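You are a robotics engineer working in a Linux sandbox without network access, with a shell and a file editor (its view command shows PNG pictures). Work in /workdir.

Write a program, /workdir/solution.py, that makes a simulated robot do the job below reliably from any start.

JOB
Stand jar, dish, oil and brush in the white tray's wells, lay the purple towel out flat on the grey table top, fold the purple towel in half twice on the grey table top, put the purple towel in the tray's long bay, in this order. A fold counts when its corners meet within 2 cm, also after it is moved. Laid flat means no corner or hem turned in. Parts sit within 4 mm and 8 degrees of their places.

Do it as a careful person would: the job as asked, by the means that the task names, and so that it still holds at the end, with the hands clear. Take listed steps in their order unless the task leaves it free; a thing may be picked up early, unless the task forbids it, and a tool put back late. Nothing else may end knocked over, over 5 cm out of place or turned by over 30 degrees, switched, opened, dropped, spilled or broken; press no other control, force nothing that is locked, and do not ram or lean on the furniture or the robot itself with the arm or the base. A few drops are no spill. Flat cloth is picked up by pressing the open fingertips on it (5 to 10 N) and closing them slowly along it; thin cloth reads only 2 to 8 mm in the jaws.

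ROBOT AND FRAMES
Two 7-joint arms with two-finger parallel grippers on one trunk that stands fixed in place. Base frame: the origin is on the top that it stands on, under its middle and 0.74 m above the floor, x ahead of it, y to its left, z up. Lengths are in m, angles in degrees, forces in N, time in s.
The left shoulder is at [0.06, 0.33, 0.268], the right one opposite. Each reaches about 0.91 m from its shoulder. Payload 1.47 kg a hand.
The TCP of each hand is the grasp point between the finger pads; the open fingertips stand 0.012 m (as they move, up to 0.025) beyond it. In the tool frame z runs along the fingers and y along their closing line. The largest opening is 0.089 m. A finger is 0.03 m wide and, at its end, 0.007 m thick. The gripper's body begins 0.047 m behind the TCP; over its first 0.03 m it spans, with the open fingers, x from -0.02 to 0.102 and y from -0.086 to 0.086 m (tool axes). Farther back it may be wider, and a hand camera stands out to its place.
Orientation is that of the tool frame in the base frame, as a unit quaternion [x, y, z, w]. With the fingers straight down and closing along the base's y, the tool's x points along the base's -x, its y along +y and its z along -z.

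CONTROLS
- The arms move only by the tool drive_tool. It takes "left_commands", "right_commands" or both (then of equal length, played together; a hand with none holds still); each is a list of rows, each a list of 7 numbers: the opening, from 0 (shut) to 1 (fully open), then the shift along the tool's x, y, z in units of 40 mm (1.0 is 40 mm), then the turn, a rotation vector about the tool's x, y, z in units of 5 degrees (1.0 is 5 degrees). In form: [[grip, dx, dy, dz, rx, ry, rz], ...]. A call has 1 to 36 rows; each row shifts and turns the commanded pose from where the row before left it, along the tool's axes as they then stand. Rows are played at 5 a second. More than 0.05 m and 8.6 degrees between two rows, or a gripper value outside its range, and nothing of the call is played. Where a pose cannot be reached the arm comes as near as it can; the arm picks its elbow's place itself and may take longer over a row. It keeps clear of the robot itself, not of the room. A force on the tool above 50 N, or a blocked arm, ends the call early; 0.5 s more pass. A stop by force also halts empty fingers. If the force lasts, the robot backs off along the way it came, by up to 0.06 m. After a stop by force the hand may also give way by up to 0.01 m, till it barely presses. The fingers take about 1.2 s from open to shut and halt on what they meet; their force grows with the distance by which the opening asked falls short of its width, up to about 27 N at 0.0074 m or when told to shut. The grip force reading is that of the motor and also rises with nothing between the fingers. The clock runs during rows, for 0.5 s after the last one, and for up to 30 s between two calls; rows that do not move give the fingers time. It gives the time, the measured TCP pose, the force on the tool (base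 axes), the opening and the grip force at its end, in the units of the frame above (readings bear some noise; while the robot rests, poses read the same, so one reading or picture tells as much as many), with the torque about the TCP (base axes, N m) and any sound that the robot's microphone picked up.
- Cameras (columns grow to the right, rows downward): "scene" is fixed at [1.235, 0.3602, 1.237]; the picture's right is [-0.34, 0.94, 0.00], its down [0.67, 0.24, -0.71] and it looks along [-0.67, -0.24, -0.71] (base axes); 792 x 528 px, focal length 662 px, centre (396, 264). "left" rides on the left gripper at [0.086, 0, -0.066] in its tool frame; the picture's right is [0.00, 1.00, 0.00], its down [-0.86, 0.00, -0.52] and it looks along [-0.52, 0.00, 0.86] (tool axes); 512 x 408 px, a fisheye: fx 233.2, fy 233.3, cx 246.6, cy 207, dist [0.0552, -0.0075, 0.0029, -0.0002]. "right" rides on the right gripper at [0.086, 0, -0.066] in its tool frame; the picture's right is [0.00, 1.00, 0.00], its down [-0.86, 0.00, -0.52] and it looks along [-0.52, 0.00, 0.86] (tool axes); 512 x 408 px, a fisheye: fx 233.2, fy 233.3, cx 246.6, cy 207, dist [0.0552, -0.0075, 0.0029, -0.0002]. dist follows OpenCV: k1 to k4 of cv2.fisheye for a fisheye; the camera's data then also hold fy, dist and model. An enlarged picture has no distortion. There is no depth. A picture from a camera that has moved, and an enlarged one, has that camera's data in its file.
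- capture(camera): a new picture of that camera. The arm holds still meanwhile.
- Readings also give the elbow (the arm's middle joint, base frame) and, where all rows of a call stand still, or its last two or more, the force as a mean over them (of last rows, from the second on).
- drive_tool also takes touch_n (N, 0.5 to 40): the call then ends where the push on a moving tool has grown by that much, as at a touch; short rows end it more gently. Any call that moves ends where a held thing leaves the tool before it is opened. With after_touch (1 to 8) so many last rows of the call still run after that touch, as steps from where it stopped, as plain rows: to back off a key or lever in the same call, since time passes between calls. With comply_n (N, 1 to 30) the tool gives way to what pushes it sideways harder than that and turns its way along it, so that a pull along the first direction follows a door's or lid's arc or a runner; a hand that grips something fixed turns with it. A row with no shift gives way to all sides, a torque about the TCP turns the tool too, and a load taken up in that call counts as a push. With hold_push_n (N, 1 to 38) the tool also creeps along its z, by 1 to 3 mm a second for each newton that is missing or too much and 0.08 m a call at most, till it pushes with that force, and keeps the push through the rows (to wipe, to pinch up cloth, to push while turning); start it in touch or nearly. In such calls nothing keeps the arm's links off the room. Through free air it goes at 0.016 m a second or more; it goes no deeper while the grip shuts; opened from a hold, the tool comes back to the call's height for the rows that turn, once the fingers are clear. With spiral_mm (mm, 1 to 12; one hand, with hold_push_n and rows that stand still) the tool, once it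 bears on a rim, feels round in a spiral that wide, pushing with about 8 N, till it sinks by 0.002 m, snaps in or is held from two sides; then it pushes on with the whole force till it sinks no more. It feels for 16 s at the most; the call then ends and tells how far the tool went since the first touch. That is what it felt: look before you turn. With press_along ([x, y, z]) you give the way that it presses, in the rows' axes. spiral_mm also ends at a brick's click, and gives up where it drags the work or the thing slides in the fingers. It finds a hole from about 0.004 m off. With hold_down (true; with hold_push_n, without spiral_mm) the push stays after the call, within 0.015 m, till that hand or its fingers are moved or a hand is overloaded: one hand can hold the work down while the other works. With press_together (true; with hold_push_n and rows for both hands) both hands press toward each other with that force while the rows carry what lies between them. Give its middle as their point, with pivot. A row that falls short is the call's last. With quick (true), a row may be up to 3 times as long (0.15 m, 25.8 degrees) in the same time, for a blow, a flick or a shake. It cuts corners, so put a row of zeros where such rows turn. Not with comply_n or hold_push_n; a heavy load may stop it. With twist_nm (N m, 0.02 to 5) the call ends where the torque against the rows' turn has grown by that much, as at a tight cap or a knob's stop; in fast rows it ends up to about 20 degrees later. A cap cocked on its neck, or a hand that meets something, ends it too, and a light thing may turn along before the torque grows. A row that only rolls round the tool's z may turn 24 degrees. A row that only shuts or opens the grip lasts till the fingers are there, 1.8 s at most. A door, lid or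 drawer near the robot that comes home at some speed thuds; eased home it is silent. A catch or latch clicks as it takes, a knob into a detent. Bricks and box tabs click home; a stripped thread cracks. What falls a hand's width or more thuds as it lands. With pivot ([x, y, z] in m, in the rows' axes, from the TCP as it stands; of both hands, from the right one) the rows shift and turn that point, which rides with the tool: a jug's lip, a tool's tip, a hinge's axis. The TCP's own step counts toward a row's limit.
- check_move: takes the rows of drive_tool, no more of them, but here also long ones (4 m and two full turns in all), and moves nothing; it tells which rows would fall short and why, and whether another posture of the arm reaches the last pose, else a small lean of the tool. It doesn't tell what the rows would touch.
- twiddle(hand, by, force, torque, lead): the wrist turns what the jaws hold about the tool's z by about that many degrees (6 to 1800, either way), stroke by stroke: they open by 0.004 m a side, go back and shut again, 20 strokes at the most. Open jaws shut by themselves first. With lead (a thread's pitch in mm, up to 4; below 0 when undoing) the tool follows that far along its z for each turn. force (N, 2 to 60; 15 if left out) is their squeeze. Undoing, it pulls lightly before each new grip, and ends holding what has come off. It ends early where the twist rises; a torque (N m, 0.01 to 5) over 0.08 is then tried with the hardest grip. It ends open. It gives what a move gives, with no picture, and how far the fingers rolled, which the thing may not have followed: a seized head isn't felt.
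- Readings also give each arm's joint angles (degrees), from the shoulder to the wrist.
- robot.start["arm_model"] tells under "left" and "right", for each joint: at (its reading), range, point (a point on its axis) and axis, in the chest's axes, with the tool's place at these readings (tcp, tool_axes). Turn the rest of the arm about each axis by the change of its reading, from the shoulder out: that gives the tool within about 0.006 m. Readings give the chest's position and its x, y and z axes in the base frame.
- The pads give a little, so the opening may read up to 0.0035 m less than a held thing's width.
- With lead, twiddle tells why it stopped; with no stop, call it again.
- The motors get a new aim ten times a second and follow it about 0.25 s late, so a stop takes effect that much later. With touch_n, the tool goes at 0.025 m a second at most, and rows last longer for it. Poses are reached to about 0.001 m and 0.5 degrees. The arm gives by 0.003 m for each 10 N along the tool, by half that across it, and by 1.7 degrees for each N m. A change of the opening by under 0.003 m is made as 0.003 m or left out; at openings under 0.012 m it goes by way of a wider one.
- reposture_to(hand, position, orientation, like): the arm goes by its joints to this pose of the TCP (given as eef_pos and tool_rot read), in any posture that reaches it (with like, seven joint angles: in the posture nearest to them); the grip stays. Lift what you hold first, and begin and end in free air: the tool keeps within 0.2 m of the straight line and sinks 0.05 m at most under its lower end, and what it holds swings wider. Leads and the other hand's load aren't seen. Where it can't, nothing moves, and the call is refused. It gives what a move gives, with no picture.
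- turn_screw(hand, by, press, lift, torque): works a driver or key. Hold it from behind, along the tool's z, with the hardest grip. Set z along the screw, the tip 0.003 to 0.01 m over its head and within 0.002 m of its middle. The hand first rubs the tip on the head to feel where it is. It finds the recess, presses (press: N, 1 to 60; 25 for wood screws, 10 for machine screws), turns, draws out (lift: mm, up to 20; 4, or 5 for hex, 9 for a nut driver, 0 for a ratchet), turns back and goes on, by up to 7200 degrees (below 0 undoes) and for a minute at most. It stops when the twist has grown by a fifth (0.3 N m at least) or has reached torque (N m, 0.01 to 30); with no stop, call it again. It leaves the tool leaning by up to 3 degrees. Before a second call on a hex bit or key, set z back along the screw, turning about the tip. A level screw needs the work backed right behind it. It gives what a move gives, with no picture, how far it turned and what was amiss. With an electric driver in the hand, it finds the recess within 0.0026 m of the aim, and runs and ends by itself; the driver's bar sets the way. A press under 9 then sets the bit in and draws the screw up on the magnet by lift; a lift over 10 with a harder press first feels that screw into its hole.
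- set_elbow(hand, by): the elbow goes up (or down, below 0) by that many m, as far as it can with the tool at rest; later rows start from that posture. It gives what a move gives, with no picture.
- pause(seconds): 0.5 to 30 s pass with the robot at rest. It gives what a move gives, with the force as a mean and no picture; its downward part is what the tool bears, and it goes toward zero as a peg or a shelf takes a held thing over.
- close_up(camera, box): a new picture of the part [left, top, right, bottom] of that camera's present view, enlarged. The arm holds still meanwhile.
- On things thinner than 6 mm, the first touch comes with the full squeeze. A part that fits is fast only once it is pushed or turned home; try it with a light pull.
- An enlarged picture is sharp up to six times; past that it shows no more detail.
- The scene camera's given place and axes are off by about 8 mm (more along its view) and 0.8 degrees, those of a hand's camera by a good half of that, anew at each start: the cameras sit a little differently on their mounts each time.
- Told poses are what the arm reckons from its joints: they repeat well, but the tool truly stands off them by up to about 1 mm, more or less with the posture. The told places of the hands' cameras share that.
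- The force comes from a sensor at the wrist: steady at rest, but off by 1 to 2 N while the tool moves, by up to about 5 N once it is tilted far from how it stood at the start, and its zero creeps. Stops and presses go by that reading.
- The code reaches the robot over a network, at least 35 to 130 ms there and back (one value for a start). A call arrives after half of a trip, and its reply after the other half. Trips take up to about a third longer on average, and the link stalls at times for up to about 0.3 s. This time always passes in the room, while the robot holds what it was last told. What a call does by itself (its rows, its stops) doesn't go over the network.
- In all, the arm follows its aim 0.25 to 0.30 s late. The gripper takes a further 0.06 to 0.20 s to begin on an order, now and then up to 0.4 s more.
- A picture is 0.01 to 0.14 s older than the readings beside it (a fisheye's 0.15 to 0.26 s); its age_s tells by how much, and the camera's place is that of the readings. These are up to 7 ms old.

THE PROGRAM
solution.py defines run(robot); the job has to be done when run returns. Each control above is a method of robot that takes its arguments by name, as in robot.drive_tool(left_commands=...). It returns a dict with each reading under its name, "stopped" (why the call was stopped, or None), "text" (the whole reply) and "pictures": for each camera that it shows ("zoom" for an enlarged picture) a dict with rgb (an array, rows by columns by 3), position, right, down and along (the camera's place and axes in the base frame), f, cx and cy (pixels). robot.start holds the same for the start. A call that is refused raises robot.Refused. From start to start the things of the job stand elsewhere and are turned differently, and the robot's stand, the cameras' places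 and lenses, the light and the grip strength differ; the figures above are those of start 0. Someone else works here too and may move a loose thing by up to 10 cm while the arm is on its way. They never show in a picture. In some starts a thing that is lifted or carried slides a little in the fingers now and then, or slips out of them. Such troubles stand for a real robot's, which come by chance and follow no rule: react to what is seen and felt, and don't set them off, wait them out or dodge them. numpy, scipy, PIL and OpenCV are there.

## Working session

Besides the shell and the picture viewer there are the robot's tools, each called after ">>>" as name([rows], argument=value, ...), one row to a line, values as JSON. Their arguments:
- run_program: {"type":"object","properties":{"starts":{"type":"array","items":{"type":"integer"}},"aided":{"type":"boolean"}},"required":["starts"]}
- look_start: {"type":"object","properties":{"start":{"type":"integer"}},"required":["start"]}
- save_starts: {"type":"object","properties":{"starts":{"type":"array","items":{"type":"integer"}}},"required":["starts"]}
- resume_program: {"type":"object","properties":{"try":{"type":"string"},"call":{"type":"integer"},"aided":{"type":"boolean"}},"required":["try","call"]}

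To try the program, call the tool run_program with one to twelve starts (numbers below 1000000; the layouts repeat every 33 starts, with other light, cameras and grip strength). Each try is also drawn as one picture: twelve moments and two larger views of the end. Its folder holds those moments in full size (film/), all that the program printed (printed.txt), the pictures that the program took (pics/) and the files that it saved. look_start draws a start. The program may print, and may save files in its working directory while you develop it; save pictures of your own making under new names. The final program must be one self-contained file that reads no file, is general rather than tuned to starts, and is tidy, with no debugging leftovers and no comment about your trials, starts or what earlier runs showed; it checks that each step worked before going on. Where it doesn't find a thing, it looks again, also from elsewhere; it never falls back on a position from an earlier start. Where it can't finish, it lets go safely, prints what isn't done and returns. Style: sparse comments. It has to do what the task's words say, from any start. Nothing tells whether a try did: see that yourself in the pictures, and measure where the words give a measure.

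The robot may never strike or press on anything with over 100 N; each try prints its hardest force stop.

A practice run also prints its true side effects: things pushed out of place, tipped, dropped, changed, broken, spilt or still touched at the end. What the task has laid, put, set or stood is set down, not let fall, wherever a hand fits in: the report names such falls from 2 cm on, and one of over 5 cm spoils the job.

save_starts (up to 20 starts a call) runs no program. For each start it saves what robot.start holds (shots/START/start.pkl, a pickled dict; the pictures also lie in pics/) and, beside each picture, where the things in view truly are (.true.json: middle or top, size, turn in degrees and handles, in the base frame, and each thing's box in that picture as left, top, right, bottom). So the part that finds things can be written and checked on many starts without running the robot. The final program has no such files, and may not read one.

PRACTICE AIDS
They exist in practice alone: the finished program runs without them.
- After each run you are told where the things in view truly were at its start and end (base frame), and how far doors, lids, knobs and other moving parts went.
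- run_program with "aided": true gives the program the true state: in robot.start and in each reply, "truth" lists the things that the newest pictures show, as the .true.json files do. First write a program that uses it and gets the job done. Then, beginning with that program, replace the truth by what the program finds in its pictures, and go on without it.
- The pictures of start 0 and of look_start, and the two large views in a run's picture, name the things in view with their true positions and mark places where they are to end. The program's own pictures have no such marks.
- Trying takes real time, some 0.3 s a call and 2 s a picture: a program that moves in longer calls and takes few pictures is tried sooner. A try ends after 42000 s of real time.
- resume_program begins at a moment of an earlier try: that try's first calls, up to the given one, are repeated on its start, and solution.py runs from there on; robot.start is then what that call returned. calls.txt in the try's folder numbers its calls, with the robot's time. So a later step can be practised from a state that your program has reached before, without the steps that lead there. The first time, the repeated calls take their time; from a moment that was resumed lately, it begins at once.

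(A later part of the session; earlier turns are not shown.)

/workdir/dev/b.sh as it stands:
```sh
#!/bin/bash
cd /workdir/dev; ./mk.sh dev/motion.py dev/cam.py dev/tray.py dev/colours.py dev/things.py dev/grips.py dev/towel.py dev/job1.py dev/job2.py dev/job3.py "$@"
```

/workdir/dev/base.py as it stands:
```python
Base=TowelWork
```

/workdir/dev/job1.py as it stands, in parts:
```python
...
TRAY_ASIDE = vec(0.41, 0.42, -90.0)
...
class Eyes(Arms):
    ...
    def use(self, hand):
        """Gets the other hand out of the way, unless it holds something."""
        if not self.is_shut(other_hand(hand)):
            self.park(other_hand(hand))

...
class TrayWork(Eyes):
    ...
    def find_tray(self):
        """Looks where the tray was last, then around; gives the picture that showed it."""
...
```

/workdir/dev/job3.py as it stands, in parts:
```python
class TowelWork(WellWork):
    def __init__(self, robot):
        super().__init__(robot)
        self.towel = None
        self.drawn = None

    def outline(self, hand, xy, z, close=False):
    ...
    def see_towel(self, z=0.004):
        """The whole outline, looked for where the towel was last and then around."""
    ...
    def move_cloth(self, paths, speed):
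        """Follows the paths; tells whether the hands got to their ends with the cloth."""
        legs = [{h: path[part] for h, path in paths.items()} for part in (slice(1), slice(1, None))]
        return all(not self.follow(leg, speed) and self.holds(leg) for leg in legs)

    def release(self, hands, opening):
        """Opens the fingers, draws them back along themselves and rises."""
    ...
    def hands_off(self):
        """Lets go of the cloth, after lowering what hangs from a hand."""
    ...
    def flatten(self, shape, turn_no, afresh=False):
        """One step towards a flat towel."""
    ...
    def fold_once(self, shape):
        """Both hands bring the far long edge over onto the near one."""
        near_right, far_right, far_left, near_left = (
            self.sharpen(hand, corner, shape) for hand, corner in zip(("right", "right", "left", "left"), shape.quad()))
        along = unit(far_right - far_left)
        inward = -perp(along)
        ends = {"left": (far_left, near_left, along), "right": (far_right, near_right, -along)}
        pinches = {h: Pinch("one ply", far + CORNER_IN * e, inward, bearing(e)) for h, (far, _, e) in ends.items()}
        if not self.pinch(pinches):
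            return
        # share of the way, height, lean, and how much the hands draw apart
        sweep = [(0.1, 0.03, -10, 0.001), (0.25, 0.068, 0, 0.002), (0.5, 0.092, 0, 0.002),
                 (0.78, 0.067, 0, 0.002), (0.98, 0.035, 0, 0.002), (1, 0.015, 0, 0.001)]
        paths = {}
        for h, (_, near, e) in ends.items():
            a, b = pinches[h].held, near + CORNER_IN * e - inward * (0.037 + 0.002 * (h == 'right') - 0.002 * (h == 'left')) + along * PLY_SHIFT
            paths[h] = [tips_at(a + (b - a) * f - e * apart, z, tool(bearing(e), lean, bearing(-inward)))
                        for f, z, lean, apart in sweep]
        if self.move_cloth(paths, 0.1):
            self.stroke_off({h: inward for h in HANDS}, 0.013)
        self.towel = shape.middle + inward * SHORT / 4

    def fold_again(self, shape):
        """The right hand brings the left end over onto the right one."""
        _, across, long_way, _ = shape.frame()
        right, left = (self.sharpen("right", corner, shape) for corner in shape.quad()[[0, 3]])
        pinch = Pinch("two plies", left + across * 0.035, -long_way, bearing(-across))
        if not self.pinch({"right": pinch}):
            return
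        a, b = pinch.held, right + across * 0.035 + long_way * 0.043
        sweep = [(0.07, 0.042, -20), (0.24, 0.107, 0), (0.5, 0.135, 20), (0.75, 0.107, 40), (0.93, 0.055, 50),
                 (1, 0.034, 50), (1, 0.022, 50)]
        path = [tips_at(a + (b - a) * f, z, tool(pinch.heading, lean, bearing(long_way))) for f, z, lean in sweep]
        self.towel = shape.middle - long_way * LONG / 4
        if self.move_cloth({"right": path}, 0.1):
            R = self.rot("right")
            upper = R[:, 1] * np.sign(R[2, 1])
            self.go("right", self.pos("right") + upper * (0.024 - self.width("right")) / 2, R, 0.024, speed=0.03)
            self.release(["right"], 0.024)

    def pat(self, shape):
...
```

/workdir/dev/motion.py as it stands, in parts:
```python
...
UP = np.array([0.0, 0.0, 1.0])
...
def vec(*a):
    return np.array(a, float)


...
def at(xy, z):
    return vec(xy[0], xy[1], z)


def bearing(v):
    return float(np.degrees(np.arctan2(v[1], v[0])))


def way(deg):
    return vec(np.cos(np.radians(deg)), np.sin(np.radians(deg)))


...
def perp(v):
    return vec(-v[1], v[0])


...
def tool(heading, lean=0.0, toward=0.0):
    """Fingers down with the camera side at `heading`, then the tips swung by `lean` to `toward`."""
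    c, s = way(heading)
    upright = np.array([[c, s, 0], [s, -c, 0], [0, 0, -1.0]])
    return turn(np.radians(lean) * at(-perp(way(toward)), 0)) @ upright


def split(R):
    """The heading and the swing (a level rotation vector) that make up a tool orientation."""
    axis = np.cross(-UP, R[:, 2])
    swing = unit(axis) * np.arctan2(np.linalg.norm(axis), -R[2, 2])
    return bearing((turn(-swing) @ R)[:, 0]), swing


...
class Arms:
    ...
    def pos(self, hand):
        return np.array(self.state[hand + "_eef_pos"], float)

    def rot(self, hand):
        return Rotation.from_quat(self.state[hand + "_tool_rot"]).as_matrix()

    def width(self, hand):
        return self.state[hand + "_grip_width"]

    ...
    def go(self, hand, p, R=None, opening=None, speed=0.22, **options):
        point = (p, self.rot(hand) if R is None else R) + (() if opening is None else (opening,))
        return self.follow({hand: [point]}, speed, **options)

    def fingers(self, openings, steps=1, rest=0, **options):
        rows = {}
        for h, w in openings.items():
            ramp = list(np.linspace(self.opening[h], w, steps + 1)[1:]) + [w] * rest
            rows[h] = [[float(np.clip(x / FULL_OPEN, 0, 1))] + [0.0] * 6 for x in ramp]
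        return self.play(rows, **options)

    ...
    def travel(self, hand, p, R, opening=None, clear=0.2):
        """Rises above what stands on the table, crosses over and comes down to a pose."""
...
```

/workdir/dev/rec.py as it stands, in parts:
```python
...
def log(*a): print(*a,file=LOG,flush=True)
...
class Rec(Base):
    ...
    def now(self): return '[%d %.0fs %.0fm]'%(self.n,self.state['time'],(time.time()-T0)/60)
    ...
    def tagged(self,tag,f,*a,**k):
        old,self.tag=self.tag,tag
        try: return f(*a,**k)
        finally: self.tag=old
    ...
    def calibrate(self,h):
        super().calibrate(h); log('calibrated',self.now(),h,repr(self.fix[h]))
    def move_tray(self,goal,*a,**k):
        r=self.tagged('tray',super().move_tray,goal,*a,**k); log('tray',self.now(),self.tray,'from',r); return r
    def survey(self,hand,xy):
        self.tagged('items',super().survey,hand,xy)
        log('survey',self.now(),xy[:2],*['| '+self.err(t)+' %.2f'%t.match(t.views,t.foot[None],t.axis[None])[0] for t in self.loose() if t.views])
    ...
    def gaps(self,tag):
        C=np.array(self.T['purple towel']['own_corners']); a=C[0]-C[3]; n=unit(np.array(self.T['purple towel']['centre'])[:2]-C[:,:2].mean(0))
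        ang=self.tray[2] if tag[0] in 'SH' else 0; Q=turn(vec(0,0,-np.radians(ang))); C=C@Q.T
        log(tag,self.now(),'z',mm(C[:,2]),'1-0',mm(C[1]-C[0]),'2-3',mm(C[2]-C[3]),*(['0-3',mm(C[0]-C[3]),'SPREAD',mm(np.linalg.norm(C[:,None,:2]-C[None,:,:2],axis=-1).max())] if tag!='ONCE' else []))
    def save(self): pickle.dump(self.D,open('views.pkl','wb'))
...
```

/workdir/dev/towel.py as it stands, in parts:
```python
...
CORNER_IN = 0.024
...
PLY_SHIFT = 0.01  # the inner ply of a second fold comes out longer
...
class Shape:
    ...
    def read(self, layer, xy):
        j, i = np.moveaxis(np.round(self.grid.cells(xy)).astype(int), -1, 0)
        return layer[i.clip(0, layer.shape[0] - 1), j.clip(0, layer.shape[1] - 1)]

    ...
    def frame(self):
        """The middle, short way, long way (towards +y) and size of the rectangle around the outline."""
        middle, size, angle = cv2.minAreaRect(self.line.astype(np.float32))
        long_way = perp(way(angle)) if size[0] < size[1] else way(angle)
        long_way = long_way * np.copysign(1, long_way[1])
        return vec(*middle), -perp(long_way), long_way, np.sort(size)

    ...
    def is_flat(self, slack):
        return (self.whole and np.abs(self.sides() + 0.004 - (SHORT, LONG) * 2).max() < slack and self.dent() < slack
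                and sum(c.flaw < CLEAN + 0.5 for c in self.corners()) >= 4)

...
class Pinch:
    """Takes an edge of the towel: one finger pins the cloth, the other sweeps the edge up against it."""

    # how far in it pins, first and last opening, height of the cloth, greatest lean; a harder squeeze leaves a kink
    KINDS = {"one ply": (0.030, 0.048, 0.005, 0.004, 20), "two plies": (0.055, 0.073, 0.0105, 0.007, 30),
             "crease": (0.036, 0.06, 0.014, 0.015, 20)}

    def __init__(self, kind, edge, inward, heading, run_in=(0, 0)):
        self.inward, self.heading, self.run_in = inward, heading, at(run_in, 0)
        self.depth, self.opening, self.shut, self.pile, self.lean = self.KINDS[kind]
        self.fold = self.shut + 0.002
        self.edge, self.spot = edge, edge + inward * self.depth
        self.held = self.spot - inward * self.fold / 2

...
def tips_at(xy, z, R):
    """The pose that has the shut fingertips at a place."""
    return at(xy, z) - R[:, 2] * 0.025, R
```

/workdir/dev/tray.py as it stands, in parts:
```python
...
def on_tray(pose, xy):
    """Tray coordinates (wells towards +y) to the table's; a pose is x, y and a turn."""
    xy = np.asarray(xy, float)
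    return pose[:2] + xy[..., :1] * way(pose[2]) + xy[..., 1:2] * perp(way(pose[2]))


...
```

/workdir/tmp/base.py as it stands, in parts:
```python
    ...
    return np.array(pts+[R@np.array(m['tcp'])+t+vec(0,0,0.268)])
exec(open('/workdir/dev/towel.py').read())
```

```bash
cd /workdir && python3 - <<'E'
import re
p='dev/towel.py'; s=open(p).read()
s=s.replace('"one ply": (0.030, 0.048, 0.005, 0.004, 20)','"one ply": (0.030, 0.048, 0, 0.004, 20)')
s=s.replace('self.fold = self.shut + 0.002','self.fold = max(self.shut + 0.002, 0.008)')
open(p,'w').write(s)
p='dev/job3.py'; s=open(p).read()
s=s.replace('''        self.drawn = None
''','')
s=s.replace('''        ends = {"left": (far_left, near_left, along), "right": (far_right, near_right, -along)}
''','''        ends = {"left": (far_left, near_left - inward * 0.044, along), "right": (far_right, near_right - inward * 0.037, -along)}
''')
s=s.replace('''near + CORNER_IN * e - inward * (0.037 + 0.002 * (h == 'right') - 0.002 * (h == 'left')) + along * PLY_SHIFT''','near + CORNER_IN * e + along * PLY_SHIFT')
s=s.replace('''        if self.move_cloth({"right": path}, 0.1):
            R = self.rot("right")
            upper = R[:, 1] * np.sign(R[2, 1])
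            self.go("right", self.pos("right") + upper * (0.024 - self.width("right")) / 2, R, 0.024, speed=0.03)
            self.release(["right"], 0.024)
''','''        if not self.move_cloth({"right": path}, 0.1):
            return
        spot = right + across * 0.06 + long_way * 0.115
        self.travel("left", at(spot, 0.07), tool(bearing(long_way)), 0.06)
        self.mark('HELD')
        self.go("left", at(spot, 0.02), touch_n=5)
        self.mark('PRESSED')
        R = self.rot("right")
        upper = R[:, 1] * np.sign(R[2, 1])
        self.go("right", self.pos("right") + upper * (self.wide - self.width("right")) / 2, R, self.wide, speed=0.03)
        self.release(["right"], self.wide)
        self.mark('LEFT')
        self.go("left", at(spot, 0.15), speed=0.1)
''')
open(p,'w').write(s)
E
cat > dev/e30.py <<'E'
def _mark(self,tag):
    self.tagged('mark',self.call,'close_up',camera='scene',box=[130,230,470,490]); self.gaps(tag)
Rec.mark=_mark
def stow(self, shape):
        middle, _, long_way, size = shape.frame()
        crease = middle + long_way * size[1] / 2
        pinch = Pinch("crease", crease, -long_way, bearing(-perp(long_way)))
        self.use("left")
        self.gaps('S0')
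        if not self.pinch({"left": pinch}, push=6):
            return
        ahead = perp(way(self.tray[2]))
        def pose(xy, z, towards, lean=15):
            return tips_at(xy, z, tool(bearing(-perp(towards)), lean, bearing(towards)))
        path = [pose(pinch.held, 0.025, long_way, -20), pose(pinch.held + long_way * 0.01, 0.03, long_way),
                pose(pinch.held + long_way * 0.04, 0.04, long_way)]
        path += [pose(on_tray(self.tray, (0, y)), z, ahead) for y, z in ((-0.215, 0.06), (-0.03, 0.06), (0.02, 0.04), (0.03, 0.02))]
        self.towel = on_tray(self.tray, (0, -0.036))
        self.move_cloth({"left": path[:4]}, 0.08); self.mark('S1')
        if self.move_cloth({"left": path[4:]}, 0.08):
            self.mark('S2')
            self.go("left", self.pos("left") + at(ahead, 0) * 0.012, opening=0.04, speed=0.03)
            self.fingers({"left": 0.04}, rest=1)
            self.go("left", self.pos("left") + UP * 0.12, speed=0.1)
Rec.stow=stow
def run(robot):
    A=Rec(robot); A.limit=900
    try:
        A.find_tray(); A.calibrate('left'); A.calibrate('right')
        A.wide=(0.024,0.04)[int(A.tray[0]*1e5)%2]; log('VARIANT',A.wide)
        home=A.move_tray(TRAY_ASIDE); A.room.survey(A.tray)
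        for k in range(7):
            s=A.see_towel()
            if s.is_flat(0.016): break
            A.flatten(s,k); A.hands_off()
        log('FLAT',A.now(),s.is_flat(0.016))
        if s.is_flat(0.016):
            A.fold_once(s); A.hands_off(); s=A.see_towel(0.008); A.gaps('ONCE')
            if s.cover>0.6: return
            A.fold_again(s); A.hands_off(); s=A.see_towel(0.014); A.gaps('TWICE')
            if s.cover>0.3: return
            middle,_,lw,size=s.frame()
            goal=middle+lw*(0.28-middle[1])/lw[1]
            A.move_tray(vec(max(goal[0],0.36),0.28,bearing(lw)-90))
            s=A.see_towel(0.014); A.stow(s); A.hands_off(); s=A.see_towel(0.018); A.gaps('STOWED')
    except Exception:
        log(traceback.format_exc()); print('EXC',traceback.format_exc()[-100:])
    finally: A.save()
E
dev/b.sh dev/base.py dev/rec.py dev/e30.py
```

```text
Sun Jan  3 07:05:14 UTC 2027
```

>>> run_program(starts=[0,2,10,16,24,26,27,1,5,6,8,9], aided=true)

```text
start 0: the program ran to its end; ended at 441 s after 248 calls; force stops 0; side effects: none; picture: runs/057_start0/film.png
truly, at the start (base frame, m): manicure tray middle [0.312, 0.238, 0.009], turned -98.0 degrees; hand cream jar middle [0.237, -0.255, 0.024], turned 22.0 degrees; dappen dish middle [0.228, -0.388, 0.02], turned -107.0 degrees; cuticle oil bottle middle [0.316, -0.495, 0.044], turned 0.0 degrees; dust brush middle [0.199, -0.51, 0.013], turned -85.0 degrees; purple towel middle [0.48, -0.365, 0.022], its own corners [[0.4, -0.291, 0.027], [0.607, -0.33, 0.004], [0.48, -0.478, 0.003], [0.477, -0.289, 0.007]], 27% lying open; grey table top top [0.225, -0.05, 0.0], turned 90.0 degrees; tray's long bay top [0.276, 0.243, 0.004], turned -98.0 degrees
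truly, at the end (base frame, m): manicure tray middle [0.36, 0.28, 0.009], turned 4.0 degrees; hand cream jar middle [0.237, -0.255, 0.024], turned 22.0 degrees; dappen dish middle [0.228, -0.388, 0.02], turned -107.0 degrees; cuticle oil bottle middle [0.316, -0.495, 0.044], turned 0.0 degrees; dust brush middle [0.199, -0.51, 0.013], turned -85.0 degrees; purple towel middle [0.373, 0.233, 0.016], its own corners [[0.32, 0.132, 0.024], [0.338, 0.115, 0.016], [0.325, 0.123, 0.013], [0.326, 0.124, 0.007]], 27% lying open; grey table top top [0.225, -0.05, 0.0], turned 90.0 degrees; tray's long bay top [0.362, 0.244, 0.004], turned 4.0 degrees; care board middle [0.279, -0.385, 0.003], turned 93.0 degrees

start 2: the program ran to its end; ended at 423 s after 248 calls; force stops 0; side effects: none; picture: runs/057_start2/film.png
truly, at the start (base frame, m): manicure tray middle [0.451, 0.306, 0.009], turned 164.0 degrees; hand cream jar middle [0.268, -0.288, 0.025], turned 87.0 degrees; dappen dish middle [0.299, -0.407, 0.021], turned 96.0 degrees; cuticle oil bottle middle [0.247, -0.351, 0.044], turned 55.0 degrees; dust brush middle [0.174, -0.485, 0.012], turned 73.0 degrees; purple towel middle [0.473, -0.371, 0.022], its own corners [[0.4, -0.289, 0.027], [0.603, -0.349, 0.004], [0.461, -0.484, 0.003], [0.477, -0.295, 0.007]], 28% lying open; grey table top top [0.225, -0.05, 0.0], turned 90.0 degrees; tray's long bay top [0.461, 0.341, 0.004], turned 164.0 degrees; care board middle [0.263, -0.373, 0.003], turned 87.0 degrees
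truly, at the end (base frame, m): manicure tray middle [0.359, 0.279, 0.009], turned 3.0 degrees; hand cream jar middle [0.268, -0.288, 0.025], turned 87.0 degrees; dappen dish middle [0.299, -0.407, 0.021], turned 96.0 degrees; cuticle oil bottle middle [0.247, -0.351, 0.044], turned 55.0 degrees; dust brush middle [0.174, -0.485, 0.012], turned 73.0 degrees; purple towel middle [0.361, 0.231, 0.017], its own corners [[0.29, 0.136, 0.021], [0.307, 0.12, 0.019], [0.295, 0.134, 0.012], [0.303, 0.136, 0.007]], 26% lying open; grey table top top [0.225, -0.05, 0.0], turned 90.0 degrees; tray's long bay top [0.361, 0.243, 0.004], turned 3.0 degrees; care board middle [0.263, -0.373, 0.003], turned 87.0 degrees

start 10: the program ran to its end; ended at 413 s after 248 calls; force stops 0; side effects: none; picture: runs/057_start10/film.png
truly, at the start (base frame, m): manicure tray middle [0.32, 0.268, 0.009], turned -116.0 degrees; hand cream jar middle [0.272, -0.26, 0.025], turned 85.0 degrees; dappen dish middle [0.221, -0.374, 0.021], turned 59.0 degrees; cuticle oil bottle middle [0.179, -0.241, 0.013], turned 86.0 degrees; dust brush middle [0.297, -0.463, 0.044], turned -113.0 degrees; purple towel middle [0.46, -0.417, 0.022], its own corners [[0.388, -0.335, 0.027], [0.59, -0.395, 0.004], [0.448, -0.53, 0.003], [0.465, -0.341, 0.007]], 27% lying open; grey table top top [0.225, -0.05, 0.0], turned 90.0 degrees; tray's long bay top [0.287, 0.284, 0.004], turned -116.0 degrees
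truly, at the end (base frame, m): manicure tray middle [0.36, 0.28, 0.009], turned 3.0 degrees; hand cream jar middle [0.272, -0.26, 0.025], turned 85.0 degrees; dappen dish middle [0.221, -0.374, 0.021], turned 59.0 degrees; cuticle oil bottle middle [0.179, -0.241, 0.013], turned 86.0 degrees; dust brush middle [0.297, -0.463, 0.044], turned -113.0 degrees; purple towel middle [0.37, 0.232, 0.016], its own corners [[0.319, 0.125, 0.03], [0.332, 0.12, 0.019], [0.314, 0.128, 0.014], [0.312, 0.131, 0.007]], 27% lying open; grey table top top [0.225, -0.05, 0.0], turned 90.0 degrees; tray's long bay top [0.362, 0.244, 0.004], turned 3.0 degrees; care board middle [0.265, -0.345, 0.003], turned 85.0 degrees

start 16: the program ran to its end; ended at 447 s after 248 calls; force stops 0; side effects: none; picture: runs/057_start16/film.png
truly, at the start (base frame, m): manicure tray middle [0.358, 0.274, 0.009], turned -3.0 degrees; hand cream jar middle [0.298, -0.252, 0.025], turned 14.0 degrees; dappen dish middle [0.228, -0.389, 0.02], turned 1.0 degrees; cuticle oil bottle middle [0.245, -0.446, 0.044], turned -143.0 degrees; dust brush middle [0.224, -0.29, 0.044], turned 95.0 degrees; purple towel middle [0.458, -0.433, 0.022], its own corners [[0.394, -0.344, 0.027], [0.59, -0.423, 0.004], [0.436, -0.544, 0.003], [0.47, -0.358, 0.007]], 27% lying open; grey table top top [0.225, -0.05, 0.0], turned 90.0 degrees; tray's long bay top [0.355, 0.238, 0.004], turned -3.0 degrees; care board middle [0.276, -0.356, 0.003], turned 97.0 degrees
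truly, at the end (base frame, m): manicure tray middle [0.36, 0.279, 0.009], turned 5.0 degrees; hand cream jar middle [0.298, -0.252, 0.025], turned 14.0 degrees; dappen dish middle [0.228, -0.389, 0.02], turned 1.0 degrees; cuticle oil bottle middle [0.245, -0.446, 0.044], turned -143.0 degrees; dust brush middle [0.224, -0.29, 0.044], turned 95.0 degrees; purple towel middle [0.359, 0.235, 0.017], its own corners [[0.292, 0.137, 0.029], [0.297, 0.131, 0.017], [0.292, 0.139, 0.013], [0.3, 0.137, 0.007]], 26% lying open; grey table top top [0.225, -0.05, 0.0], turned 90.0 degrees; tray's long bay top [0.363, 0.243, 0.004], turned 5.0 degrees; care board middle [0.276, -0.356, 0.003], turned 97.0 degrees

start 24: the program ran to its end; ended at 434 s after 248 calls; force stops 0; side effects: none; picture: runs/057_start24/film.png
truly, at the start (base frame, m): manicure tray middle [0.437, 0.32, 0.009], turned -153.0 degrees; hand cream jar middle [0.212, -0.28, 0.024], turned -122.0 degrees; dappen dish middle [0.282, -0.425, 0.021], turned -115.0 degrees; cuticle oil bottle middle [0.173, -0.387, 0.013], turned 91.0 degrees; dust brush middle [0.179, -0.439, 0.012], turned -102.0 degrees; purple towel middle [0.444, -0.346, 0.022], its own corners [[0.348, -0.293, 0.027], [0.559, -0.282, 0.004], [0.471, -0.456, 0.003], [0.422, -0.273, 0.007]], 27% lying open; grey table top top [0.225, -0.05, 0.0], turned 90.0 degrees; tray's long bay top [0.42, 0.352, 0.004], turned -153.0 degrees; care board middle [0.265, -0.37, 0.003], turned 90.0 degrees
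truly, at the end (base frame, m): manicure tray middle [0.365, 0.279, 0.009], turned 1.0 degrees; hand cream jar middle [0.212, -0.28, 0.024], turned -122.0 degrees; dappen dish middle [0.282, -0.425, 0.021], turned -115.0 degrees; cuticle oil bottle middle [0.173, -0.387, 0.013], turned 91.0 degrees; dust brush middle [0.179, -0.439, 0.012], turned -102.0 degrees; purple towel middle [0.371, 0.23, 0.016], its own corners [[0.314, 0.124, 0.029], [0.324, 0.12, 0.018], [0.31, 0.126, 0.013], [0.312, 0.132, 0.007]], 27% lying open; grey table top top [0.225, -0.05, 0.0], turned 90.0 degrees; tray's long bay top [0.366, 0.243, 0.004], turned 1.0 degrees; care board middle [0.265, -0.37, 0.003], turned 90.0 degrees

start 26: the program ran to its end; ended at 141 s after 80 calls; force stops 0; side effects: none; picture: runs/057_start26/film.png
truly, at the start (base frame, m): manicure tray middle [0.39, 0.304, 0.009], turned 139.0 degrees; hand cream jar middle [0.249, -0.253, 0.025], turned -79.0 degrees; dappen dish middle [0.293, -0.378, 0.021], turned 63.0 degrees; cuticle oil bottle middle [0.226, -0.328, 0.044], turned -93.0 degrees; dust brush middle [0.232, -0.462, 0.044], turned 169.0 degrees; purple towel middle [0.482, -0.296, 0.022], its own corners [[0.407, -0.216, 0.027], [0.611, -0.27, 0.004], [0.474, -0.409, 0.003], [0.484, -0.22, 0.007]], 27% lying open; grey table top top [0.225, -0.05, 0.0], turned 90.0 degrees; tray's long bay top [0.413, 0.331, 0.004], turned 139.0 degrees; care board middle [0.254, -0.372, 0.003], turned 90.0 degrees
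truly, at the end (base frame, m): manicure tray middle [0.41, 0.419, 0.009], turned -90.0 degrees; hand cream jar middle [0.249, -0.253, 0.025], turned -79.0 degrees; dappen dish middle [0.293, -0.378, 0.021], turned 63.0 degrees; cuticle oil bottle middle [0.226, -0.328, 0.044], turned -93.0 degrees; dust brush middle [0.232, -0.462, 0.044], turned 169.0 degrees; purple towel middle [0.444, -0.103, 0.019], its own corners [[0.366, -0.01, 0.033], [0.581, -0.131, 0.004], [0.423, -0.222, 0.003], [0.44, -0.025, 0.003]], 29% lying open; grey table top top [0.225, -0.05, 0.0], turned 90.0 degrees; tray's long bay top [0.374, 0.419, 0.004], turned -90.0 degrees; care board middle [0.254, -0.372, 0.003], turned 90.0 degrees
EXC line 54, in _answer
Refused: it found no way there; nothing moved

start 27: the program ran to its end; ended at 425 s after 246 calls; force stops 0; side effects: none; picture: runs/057_start27/film.png
truly, at the start (base frame, m): manicure tray middle [0.314, 0.195, 0.009], turned -82.0 degrees; hand cream jar middle [0.247, -0.271, 0.025], turned 167.0 degrees; dappen dish middle [0.221, -0.358, 0.019], turned 116.0 degrees; cuticle oil bottle middle [0.307, -0.391, 0.044], turned -162.0 degrees; dust brush middle [0.304, -0.503, 0.038], turned 114.0 degrees; purple towel middle [0.44, -0.302, 0.022], its own corners [[0.355, -0.234, 0.027], [0.565, -0.258, 0.004], [0.448, -0.415, 0.003], [0.432, -0.226, 0.007]], 27% lying open; grey table top top [0.225, -0.05, 0.0], turned 90.0 degrees; tray's long bay top [0.278, 0.19, 0.004], turned -82.0 degrees; care board middle [0.277, -0.352, 0.003], turned 81.0 degrees
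truly, at the end (base frame, m): manicure tray middle [0.36, 0.278, 0.009], turned 4.0 degrees; hand cream jar middle [0.247, -0.271, 0.025], turned 167.0 degrees; dappen dish middle [0.221, -0.358, 0.019], turned 116.0 degrees; cuticle oil bottle middle [0.307, -0.391, 0.044], turned -162.0 degrees; dust brush middle [0.304, -0.503, 0.038], turned 114.0 degrees; purple towel middle [0.376, 0.176, 0.019], its own corners [[0.326, 0.073, 0.047], [0.345, 0.067, 0.024], [0.329, 0.069, 0.017], [0.325, 0.075, 0.003]], 27% lying open; grey table top top [0.225, -0.05, 0.0], turned 90.0 degrees; tray's long bay top [0.363, 0.242, 0.004], turned 4.0 degrees; care board middle [0.277, -0.352, 0.003], turned 81.0 degrees
truly, parts that move: pink order box inner wall turns from 90 (shut) to 0 (open) degrees: -0 at the start, -0 to -0 on the way, -0 at the end

start 1: the program ran to its end; ended at 425 s after 249 calls; force stops 0; side effects: none; picture: runs/057_start1/film.png
truly, at the start (base frame, m): manicure tray middle [0.381, 0.318, 0.009], turned 128.0 degrees; hand cream jar middle [0.305, -0.239, 0.024], turned 135.0 degrees; dappen dish middle [0.221, -0.237, 0.019], turned -144.0 degrees; cuticle oil bottle middle [0.24, -0.321, 0.044], turned -180.0 degrees; dust brush middle [0.353, -0.425, 0.012], turned 86.0 degrees; purple towel middle [0.481, -0.392, 0.022], its own corners [[0.407, -0.31, 0.027], [0.61, -0.367, 0.004], [0.471, -0.505, 0.003], [0.484, -0.315, 0.007]], 27% lying open; grey table top top [0.225, -0.05, 0.0], turned 90.0 degrees; tray's long bay top [0.41, 0.34, 0.004], turned 128.0 degrees; care board middle [0.265, -0.37, 0.003], turned 90.0 degrees
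truly, at the end (base frame, m): manicure tray middle [0.364, 0.28, 0.009], turned 3.0 degrees; hand cream jar middle [0.295, -0.232, 0.023], turned 139.0 degrees; dappen dish middle [0.218, -0.238, 0.019], turned -149.0 degrees; cuticle oil bottle middle [0.236, -0.322, 0.044], turned -179.0 degrees; dust brush middle [0.353, -0.425, 0.013], turned 86.0 degrees; purple towel middle [0.372, 0.229, 0.017], its own corners [[0.309, 0.122, 0.026], [0.322, 0.117, 0.02], [0.321, 0.125, 0.013], [0.309, 0.132, 0.007]], 27% lying open; grey table top top [0.225, -0.05, 0.0], turned 90.0 degrees; tray's long bay top [0.366, 0.244, 0.004], turned 3.0 degrees; care board middle [0.262, -0.371, 0.003], turned 91.0 degrees

start 5: the program ran to its end; ended at 421 s after 248 calls; force stops 0; side effects: none; picture: runs/057_start5/film.png
truly, at the start (base frame, m): manicure tray middle [0.352, 0.275, 0.009], turned -164.0 degrees; hand cream jar middle [0.303, -0.233, 0.024], turned 0.0 degrees; dappen dish middle [0.294, -0.327, 0.021], turned -174.0 degrees; cuticle oil bottle middle [0.236, -0.318, 0.044], turned 121.0 degrees; dust brush middle [0.242, -0.455, 0.044], turned 85.0 degrees; purple towel middle [0.446, -0.392, 0.022], its own corners [[0.361, -0.324, 0.027], [0.571, -0.348, 0.004], [0.454, -0.505, 0.003], [0.438, -0.317, 0.007]], 27% lying open; grey table top top [0.225, -0.05, 0.0], turned 90.0 degrees; tray's long bay top [0.342, 0.31, 0.004], turned -164.0 degrees; care board middle [0.25, -0.36, 0.003], turned 85.0 degrees
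truly, at the end (base frame, m): manicure tray middle [0.379, 0.281, 0.009], turned 0.0 degrees; hand cream jar middle [0.301, -0.232, 0.024], turned -1.0 degrees; dappen dish middle [0.294, -0.327, 0.021], turned -174.0 degrees; cuticle oil bottle middle [0.236, -0.318, 0.044], turned 121.0 degrees; dust brush middle [0.242, -0.455, 0.044], turned 85.0 degrees; purple towel middle [0.384, 0.229, 0.016], its own corners [[0.326, 0.125, 0.028], [0.34, 0.117, 0.018], [0.322, 0.129, 0.014], [0.319, 0.134, 0.007]], 27% lying open; grey table top top [0.225, -0.05, 0.0], turned 90.0 degrees; tray's long bay top [0.38, 0.245, 0.004], turned 0.0 degrees; care board middle [0.25, -0.36, 0.003], turned 85.0 degrees

start 6: the program ran to its end; ended at 658 s after 354 calls; force stops 0; side effects: none; picture: runs/057_start6/film.png
truly, at the start (base frame, m): manicure tray middle [0.351, 0.305, 0.009], turned -156.0 degrees; hand cream jar middle [0.309, -0.33, 0.023], turned -167.0 degrees; dappen dish middle [0.208, -0.439, 0.019], turned -94.0 degrees; cuticle oil bottle middle [0.221, -0.29, 0.044], turned -7.0 degrees; dust brush middle [0.263, -0.44, 0.044], turned 95.0 degrees; purple towel middle [0.478, -0.366, 0.022], its own corners [[0.41, -0.28, 0.027], [0.609, -0.349, 0.004], [0.462, -0.478, 0.003], [0.486, -0.29, 0.007]], 27% lying open; grey table top top [0.225, -0.05, 0.0], turned 90.0 degrees; tray's long bay top [0.336, 0.338, 0.004], turned -156.0 degrees
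truly, at the end (base frame, m): manicure tray middle [0.385, 0.278, 0.009], turned 0.0 degrees; hand cream jar middle [0.309, -0.33, 0.023], turned -167.0 degrees; dappen dish middle [0.208, -0.439, 0.019], turned -94.0 degrees; cuticle oil bottle middle [0.221, -0.29, 0.044], turned -7.0 degrees; dust brush middle [0.263, -0.44, 0.044], turned 95.0 degrees; purple towel middle [0.39, 0.224, 0.016], its own corners [[0.315, 0.136, 0.018], [0.34, 0.115, 0.019], [0.328, 0.121, 0.014], [0.318, 0.125, 0.007]], 28% lying open; grey table top top [0.225, -0.05, 0.0], turned 90.0 degrees; tray's long bay top [0.385, 0.242, 0.004], turned 0.0 degrees; care board middle [0.254, -0.345, 0.003], turned 95.0 degrees

start 8: the program ran to its end; ended at 410 s after 248 calls; force stops 0; side effects: none; picture: runs/057_start8/film.png
truly, at the start (base frame, m): manicure tray middle [0.355, 0.228, 0.009], turned -92.0 degrees; hand cream jar middle [0.284, -0.233, 0.023], turned -111.0 degrees; dappen dish middle [0.275, -0.4, 0.021], turned -103.0 degrees; cuticle oil bottle middle [0.224, -0.48, 0.044], turned -179.0 degrees; dust brush middle [0.29, -0.303, 0.044], turned -143.0 degrees; purple towel middle [0.45, -0.348, 0.022], its own corners [[0.364, -0.281, 0.027], [0.574, -0.303, 0.004], [0.46, -0.461, 0.003], [0.441, -0.273, 0.007]], 27% lying open; grey table top top [0.225, -0.05, 0.0], turned 90.0 degrees; tray's long bay top [0.319, 0.23, 0.004], turned -92.0 degrees; care board middle [0.265, -0.37, 0.003], turned 90.0 degrees
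truly, at the end (base frame, m): manicure tray middle [0.361, 0.278, 0.009], turned 5.0 degrees; hand cream jar middle [0.265, -0.237, 0.024], turned -94.0 degrees; dappen dish middle [0.275, -0.4, 0.021], turned -103.0 degrees; cuticle oil bottle middle [0.224, -0.48, 0.044], turned -179.0 degrees; dust brush middle [0.29, -0.303, 0.044], turned -143.0 degrees; purple towel middle [0.376, 0.226, 0.016], its own corners [[0.326, 0.118, 0.023], [0.349, 0.116, 0.018], [0.324, 0.116, 0.016], [0.318, 0.118, 0.007]], 28% lying open; grey table top top [0.225, -0.05, 0.0], turned 90.0 degrees; tray's long bay top [0.364, 0.242, 0.004], turned 5.0 degrees; care board middle [0.265, -0.37, 0.003], turned 90.0 degrees

start 9: the program ran to its end; ended at 457 s after 273 calls; force stops 0; side effects: none; picture: runs/057_start9/film.png
truly, at the start (base frame, m): manicure tray middle [0.366, 0.306, 0.009], turned -130.0 degrees; hand cream jar middle [0.224, -0.309, 0.025], turned 15.0 degrees; dappen dish middle [0.245, -0.386, 0.021], turned 177.0 degrees; cuticle oil bottle middle [0.181, -0.524, 0.013], turned -90.0 degrees; dust brush middle [0.318, -0.395, 0.038], turned -108.0 degrees; purple towel middle [0.48, -0.375, 0.022], its own corners [[0.395, -0.306, 0.027], [0.605, -0.331, 0.004], [0.488, -0.488, 0.003], [0.472, -0.299, 0.007]], 27% lying open; grey table top top [0.225, -0.05, 0.0], turned 90.0 degrees; tray's long bay top [0.338, 0.329, 0.004], turned -130.0 degrees; care board middle [0.26, -0.381, 0.003], turned 94.0 degrees
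truly, at the end (base frame, m): manicure tray middle [0.377, 0.278, 0.009], turned 1.0 degrees; hand cream jar middle [0.224, -0.309, 0.025], turned 15.0 degrees; dappen dish middle [0.245, -0.386, 0.021], turned 177.0 degrees; cuticle oil bottle middle [0.181, -0.524, 0.013], turned -90.0 degrees; dust brush middle [0.318, -0.395, 0.038], turned -108.0 degrees; purple towel middle [0.376, 0.229, 0.016], its own corners [[0.3, 0.137, 0.017], [0.311, 0.123, 0.012], [0.322, 0.133, 0.013], [0.309, 0.134, 0.007]], 28% lying open; grey table top top [0.225, -0.05, 0.0], turned 90.0 degrees; tray's long bay top [0.377, 0.242, 0.004], turned 1.0 degrees; care board middle [0.26, -0.381, 0.003], turned 94.0 degrees
```

```bash
cd /workdir && cat > tmp/g.py <<'E'
import sys,glob,re
tags=sys.argv[2].split('|') if len(sys.argv)>2 else None
for d in sorted(glob.glob('/workdir/runs/%s*'%sys.argv[1])):
    L=open(d+'/log.txt').read().split('\n')
    v=' '.join(l[8:] for l in L if l.startswith('VARIANT'))
    w=[ '/'.join(re.findall(r' w ([0-9.]+)',l)) for l in L if l.startswith((' pinch',' moved'))]
    print('==',d.split('_')[-1],v,'w',' '.join(w[-7:]))
    for l in L:
        t=l.split(' ')[0]
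        if l.startswith(('!!','Failed','Refused')) or 'Error' in t: print('  ',l[:150])
        elif ' 1-0 ' in l and (tags is None or t in tags):
            g=[eval(x) for x in re.findall(r'\[[-0-9, ]+\]',l)]
            print('  %-7s z%d,%d'%(t,g[0][0],g[0][1]),*['%d,%d'%tuple(x[:2]) for x in g[1:]],'S'+l.split('SPREAD ')[-1] if 'SPREAD' in l else '')
E
python3 tmp/g.py 057; tail -22 runs/057_start26/log.txt | cut -c1-200
```

```text
== start0 0.024 w 3.2/6.5 2.7/5.6 13.9 12.4 16.0 13.6 13.6
  ONCE    z3,10 13,-8 -2,-6 
  HELD    z27,47 41,21 4,-3 -43,0 S47
  PRESSED z27,47 21,-41 -3,-4 0,43 S47
  LEFT    z21,13 14,-8 -3,-5 -2,-6 S18
  TWICE   z21,13 14,-8 -3,-5 -2,-6 S18
  S0      z21,13 13,-9 -3,-5 -2,-6 S18
  S1      z20,13 16,-14 -2,-4 -4,1 S21
  S2      z24,16 17,-17 -1,-1 -5,7 S24
  STOWED  z24,16 17,-18 -1,-1 -5,8 S25
== start1 0.024 w 5.7/3.9 3.3/3.3 11.7 10.5 15.6 15.3 15.3
  ONCE    z3,9 7,-15 14,-9 
  HELD    z34,45 33,12 9,14 -31,6 S41
  PRESSED z34,45 12,-32 14,-9 6,30 S40
  LEFT    z25,16 11,-4 14,-8 4,-11 S21
  TWICE   z24,16 11,-4 14,-8 4,-12 S22
  S0      z24,16 11,-5 14,-9 3,-12 S22
  S1      z22,16 10,-4 14,-10 5,-13 S23
  S2      z25,20 11,-4 12,-8 1,-12 S20
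  STOWED  z26,20 13,-6 12,-8 -1,-10 S20
== start10 0.024 w 6.4/4.4 3.2/3.9 12.9 9.2 16.1 14.5 14.0
  ONCE    z3,9 10,-12 1,-3 
  HELD    z29,44 33,11 4,1 -42,5 S46
  PRESSED z29,44 11,-33 1,-3 5,42 S45
  LEFT    z26,15 13,-6 1,-4 5,-5 S21
  TWICE   z25,15 13,-6 1,-4 5,-5 S21
  S0      z25,15 13,-7 1,-4 5,-5 S21
  S1      z25,15 13,-7 1,-4 5,-4 S21
  S2      z30,19 13,-5 2,-3 7,-7 S23
  STOWED  z30,19 13,-6 2,-3 7,-6 S23
== start16 0.04 w 4.0/4.8 2.9/4.3 14.4 10.3 16.3 15.6 15.6
  ONCE    z3,9 1,-11 -7,-3 
  HELD    z28,43 37,12 4,-7 -43,-10 S47
  PRESSED z28,44 12,-36 -7,-4 -10,43 S47
  LEFT    z25,13 5,-7 -8,-4 -7,-4 S11
  TWICE   z25,13 5,-7 -7,-4 -7,-4 S11
  S0      z25,13 4,-7 -7,-3 -7,-3 S11
  S1      z23,13 4,-9 -8,-1 -8,1 S10
  S2      z30,17 4,-6 -8,3 -7,1 S9
  STOWED  z29,17 5,-6 -8,3 -8,1 S9
== start2 0.024 w 3.6/4.7 3.1/4.4 13.3 11.7 16.1 14.8 14.8
  ONCE    z3,12 7,-9 -8,-4 
  HELD    z25,47 41,5 4,-8 -40,0 S45
  PRESSED z25,47 5,-41 -8,-4 0,40 S45
  LEFT    z20,15 12,-7 -7,-4 -6,-11 S19
  TWICE   z18,15 11,-7 -7,-4 -5,-11 S19
  S0      z18,15 11,-8 -7,-4 -6,-11 S19
  S1      z18,15 14,-16 -8,-3 -11,-1 S21
  S2      z21,19 15,-16 -8,-2 -12,0 S22
  STOWED  z21,19 16,-17 -8,-2 -13,1 S23
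== start24 0.04 w 5.9/6.5 3.1/5.9 11.5 11.2 15.5 14.3 14.3
  ONCE    z3,11 8,-12 -2,-8 
  HELD    z32,42 29,14 8,-3 -29,-2 S37
  PRESSED z32,42 14,-29 -3,-8 -2,29 S37
  LEFT    z25,14 9,-1 -3,-8 1,-9 S14
  TWICE   z25,14 9,-1 -3,-8 1,-9 S14
  S0      z25,14 9,-1 -3,-8 1,-9 S14
  S1      z24,14 9,-2 -3,-8 1,-8 S14
  S2      z30,18 10,-3 -2,-6 2,-9 S17
  STOWED  z29,18 10,-4 -2,-6 2,-8 S17
== start26 0.024 w 
   !! refused [79 141s 3m] reposture_to it found no way there; nothing moved
   Refused: it found no way there; nothing moved
== start27 0.024 w 3.6/6.7 2.7/6.1 11.5 10.5 15.5 14.1 13.7
  ONCE    z3,11 11,-12 4,-9 
  HELD    z34,47 29,17 9,3 -31,4 S40
  PRESSED z34,47 17,-29 3,-9 4,31 S40
  LEFT    z26,14 15,-5 3,-9 4,-11 S25
  TWICE   z25,14 15,-5 3,-9 4,-11 S25
  S0      z25,14 15,-6 2,-9 3,-11 S25
  S1      z25,14 15,-6 3,-8 4,-9 S24
   !! [230 408s 15m] drive_tool stopped in row 4 (left hand): the held thing left the tool; the commanded pose is now the measured one []
  STOWED  z47,24 18,-7 4,-6 1,-2 S22
== start5 0.04 w 4.1/4.8 3.1/4.4 11.9 10.9 15.6 14.3 14.3
  ONCE    z3,11 10,-12 2,-8 
  HELD    z33,46 32,14 8,2 -32,7 S40
  PRESSED z33,46 14,-32 2,-8 7,32 S40
  LEFT    z25,14 12,-5 2,-7 7,-10 S24
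  TWICE   z25,14 12,-4 2,-8 7,-11 S24
  S0      z25,14 12,-4 2,-8 7,-11 S24
  S1      z25,14 11,-5 3,-7 8,-9 S24
  S2      z29,18 13,-7 3,-5 8,-9 S26
  STOWED  z28,18 14,-8 3,-5 7,-9 S27
== start6 0.04 w 3.3/5.9 2.6/3.3 11.9 10.9 15.8 12.5 12.5
  ONCE    z9,10 15,-14 11,-7 
  HELD    z34,41 31,17 6,11 -34,5 S40
  PRESSED z34,41 16,-31 10,-6 6,34 S40
  LEFT    z15,15 16,-1 10,-6 6,-9 S24
  TWICE   z15,15 16,-1 10,-6 6,-9 S24
  S0      z15,15 16,-1 10,-6 6,-9 S24
  S1      z13,15 20,-12 11,-6 3,2 S25
  S2      z19,19 26,-20 10,-4 -4,10 S33
  STOWED  z18,19 25,-21 10,-4 -3,11 S33
== start8 0.04 w 6.8/6.8 2.9/6.1 12.0 10.8 16.0 14.1 14.1
  ONCE    z3,11 19,-15 6,-4 
  HELD    z32,41 29,22 4,5 -36,2 S40
  PRESSED z32,41 21,-29 5,-4 3,36 S40
  LEFT    z29,20 23,-2 4,-4 6,-1 S29
  TWICE   z19,15 19,3 4,-4 9,-6 S28
  S0      z19,15 19,1 4,-4 8,-7 S28
  S1      z19,15 19,0 4,-5 9,-7 S29
  S2      z23,18 23,-3 6,-3 8,-1 S31
  STOWED  z23,18 23,-4 6,-3 8,-1 S31
== start9 0.04 w 4.5/3.5 4.0/3.2 13.5 11.5 16.5 14.5 14.0
  ONCE    z3,16 -1,-13 13,-3 
  HELD    z35,39 10,-9 3,13 -36,9 S39
  PRESSED z35,40 -9,-10 13,-3 9,36 S39
  LEFT    z16,9 6,-7 13,-2 -2,-6 S16
  TWICE   z16,9 6,-6 13,-2 -2,-7 S16
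  S0      z16,9 6,-6 13,-2 -2,-7 S16
  S1      z14,7 8,-9 13,-2 -5,-2 S18
  S2      z17,12 10,-13 13,-1 -8,2 S21
  STOWED  z17,12 11,-14 13,-1 -9,3 S22
    self.travel(hand, p - pinch.run_in + UP * 0.095, R, pinch.opening, clear=0.16)
    ~~~~~~~~~~~^^^^^^^^^^^^^^^^^^^^^^^^^^^^^^^^^^^^^^^^^^^^^^^^^^^^^^^^^^^^^^^^^^^
  File "solution.py", line 240, in travel
    self.settle(hand, over, R)
    ~~~~~~~~~~~^^^^^^^^^^^^^^^
  File "solution.py", line 231, in settle
    self.call("reposture_to", hand=hand, position=[float(x) for x in p],
    ~~~~~~~~~^^^^^^^^^^^^^^^^^^^^^^^^^^^^^^^^^^^^^^^^^^^^^^^^^^^^^^^^^^^
              orientation=[float(x) for x in quat], like=plain_posture(hand, p, R)[0])
              ^^^^^^^^^^^^^^^^^^^^^^^^^^^^^^^^^^^^^^^^^^^^^^^^^^^^^^^^^^^^^^^^^^^^^^^^
  File "solution.py", line 1631, in call
    try: o=super().call(name,**a)
           ~~~~~~~~~~~~^^^^^^^^^^
  File "solution.py", line 161, in call
    reply = getattr(self.robot, name)(**args)
           ~~~~~~~~~~~~^^
Refused: it found no way there; nothing moved
```

```bash
cd /workdir && cat tmp/to.py tmp/tv.py | head -60; python3 tmp/to.py 057_start6 mark 3 500 2:5
```

```text
# usage: to.py runs tag cols size [first last]
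exec(open('/workdir/tmp/base.py').read())
ims=[]; S=int(sys.argv[4])
for r in sys.argv[1].split(','):
  D=[d for d in load('/workdir/runs/%s/views.pkl'%r) if d['tag']==sys.argv[2]]
  for d in (eval('D[%s]'%sys.argv[5]) if len(sys.argv)>5 else D):
    v=fv(d); im=np.ascontiguousarray(v.rgb[...,::-1]); T=tr(d,'purple towel'); k=S/im.shape[1]
    im=cv2.resize(im,None,fx=k,fy=k,interpolation=cv2.INTER_AREA)
    if T:
        for j,p in enumerate(v.project(np.array(T['own_corners']))):
            q=tuple((p*k).clip(-999,999).astype(int).tolist()); cv2.circle(im,q,1,(0,255,255),-1); cv2.putText(im,str(j),(q[0]+3,q[1]-3),0,0.35,(0,255,255),1)
    cv2.putText(im,'%s %d'%(r[9:],d['n']),(3,14),0,0.45,(0,255,0),1); ims.append(im)
c=int(sys.argv[3])
while len(ims)%c: ims.append(ims[0]*0)
cv2.imwrite('/workdir/tmp/a.jpg',np.vstack([np.hstack(ims[i:i+c]) for i in range(0,len(ims),c)]))
# usage: tv.py rundir [tags] [cols] [scale] [from n] [to n] ; draws towel views with outline and true corners
exec(open('/workdir/tmp/base.py').read())
def arg(i,d): return type(d)(sys.argv[i]) if len(sys.argv)>i else d
ims=[]
for r in arg(1,'').split(','):
  for d in load('/workdir/runs/%s/views.pkl'%r):
    if d['tag'] in arg(2,'towel').split(',') and arg(5,0)<=d['n']<=arg(6,99999):
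        v=mkview(d,d['fix'] if d['fix'] is not None else np.zeros(6)); im=np.ascontiguousarray(v.rgb[...,::-1]); T=tr(d,'purple towel')
        if T:
            for k,p in enumerate(v.project(np.array(T['own_corners']))):
                p=tuple(p.clip(-999,999).astype(int).tolist()); cv2.circle(im,p,2,(0,255,255),-1); cv2.putText(im,str(k),(p[0]+3,p[1]-3),0,0.5,(0,255,255),1)
        im=cv2.resize(im,(int(512*arg(4,0.75)),int(408*arg(4,0.75))),interpolation=cv2.INTER_AREA); cv2.putText(im,'%s %d %s'%(r[9:],d['n'],d['cam']),(3,14),0,0.5,(0,255,0),1); ims.append(im)
c=arg(3,5)
while len(ims)%c: ims.append(ims[0]*0)
cv2.imwrite('/workdir/tmp/a.jpg',np.vstack([np.hstack(ims[i:i+c]) for i in range(0,len(ims),c)]))Traceback (most recent call last):
  File "/workdir/tmp/to.py", line 7, in <module>
    v=fv(d); im=np.ascontiguousarray(v.rgb[...,::-1]); T=tr(d,'purple towel'); k=S/im.shape[1]
  File "<string>", line 22, in fv
  File "<string>", line 15, in mkview
  File "<string>", line 20, in __init__
  File "<string>", line 24, in mount
TypeError: 'NoneType' object is not subscriptable
```

View /workdir/tmp/a.jpg

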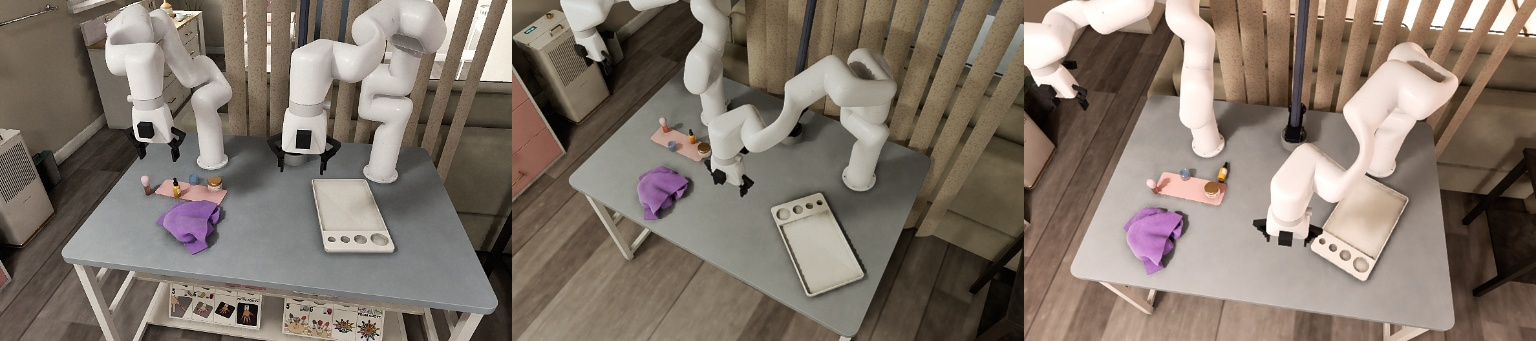

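```bash
cd /workdir && grep -n "def fv" -A3 tmp/base.py; sed -i "s/v=fv(d); im/v=mkview(d,d['fix'] if d['fix'] is not None else np.zeros(6)); im/" tmp/to.py; python3 tmp/to.py 057_start6,057_start10,057_start0 towel 4 400 "-4:"
```

```text
22:def fv(d): return mkview(d,d['fix'])
23-exec(open('/workdir/dev/colours.py').read()); exec(open('/workdir/dev/things.py').read())
24-TRAY0=vec(0.39,0.25,0)
25-exec(open('/workdir/dev/grips.py').read())Traceback (most recent call last):
  File "/workdir/tmp/to.py", line 15, in <module>
    cv2.imwrite('/workdir/tmp/a.jpg',np.vstack([np.hstack(ims[i:i+c]) for i in range(0,len(ims),c)]))
                                                ~~~~~~~~~^^^^^^^^^^^^
    return _nx.concatenate(arrs, 1, dtype=dtype, casting=casting)
           ~~~~~~~~~~~~~~~^^^^^^^^^^^^^^^^^^^^^^^^^^^^^^^^^^^^^^^
ValueError: all the input array dimensions except for the concatenation axis must match exactly, but along dimension 0, the array at index 0 has size 319 and the array at index 2 has size 400
```

View /workdir/tmp/a.jpg

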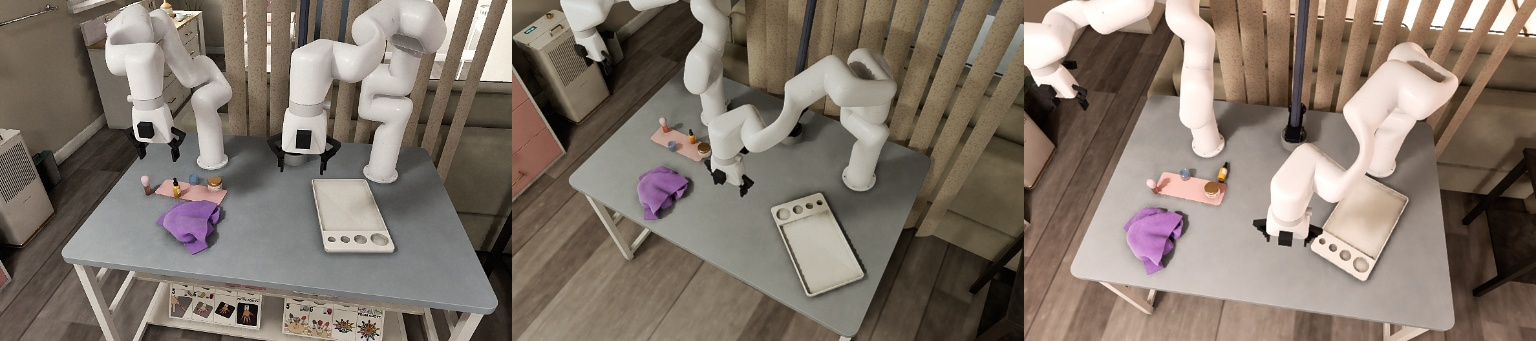

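```bash
cd /workdir && sed -i "s/(0,255,0),1); ims.append(im)/(0,255,0),1); ims.append(np.pad(im,((0,S-im.shape[0]),(0,0),(0,0))))/" tmp/to.py; python3 tmp/to.py 057_start6,057_start10,057_start0 towel 3 440 "-5::4" && python3 -c "
import cv2; a=cv2.imread('tmp/a.jpg'); print(a.shape)"
```

```text
(880, 1320, 3)
```

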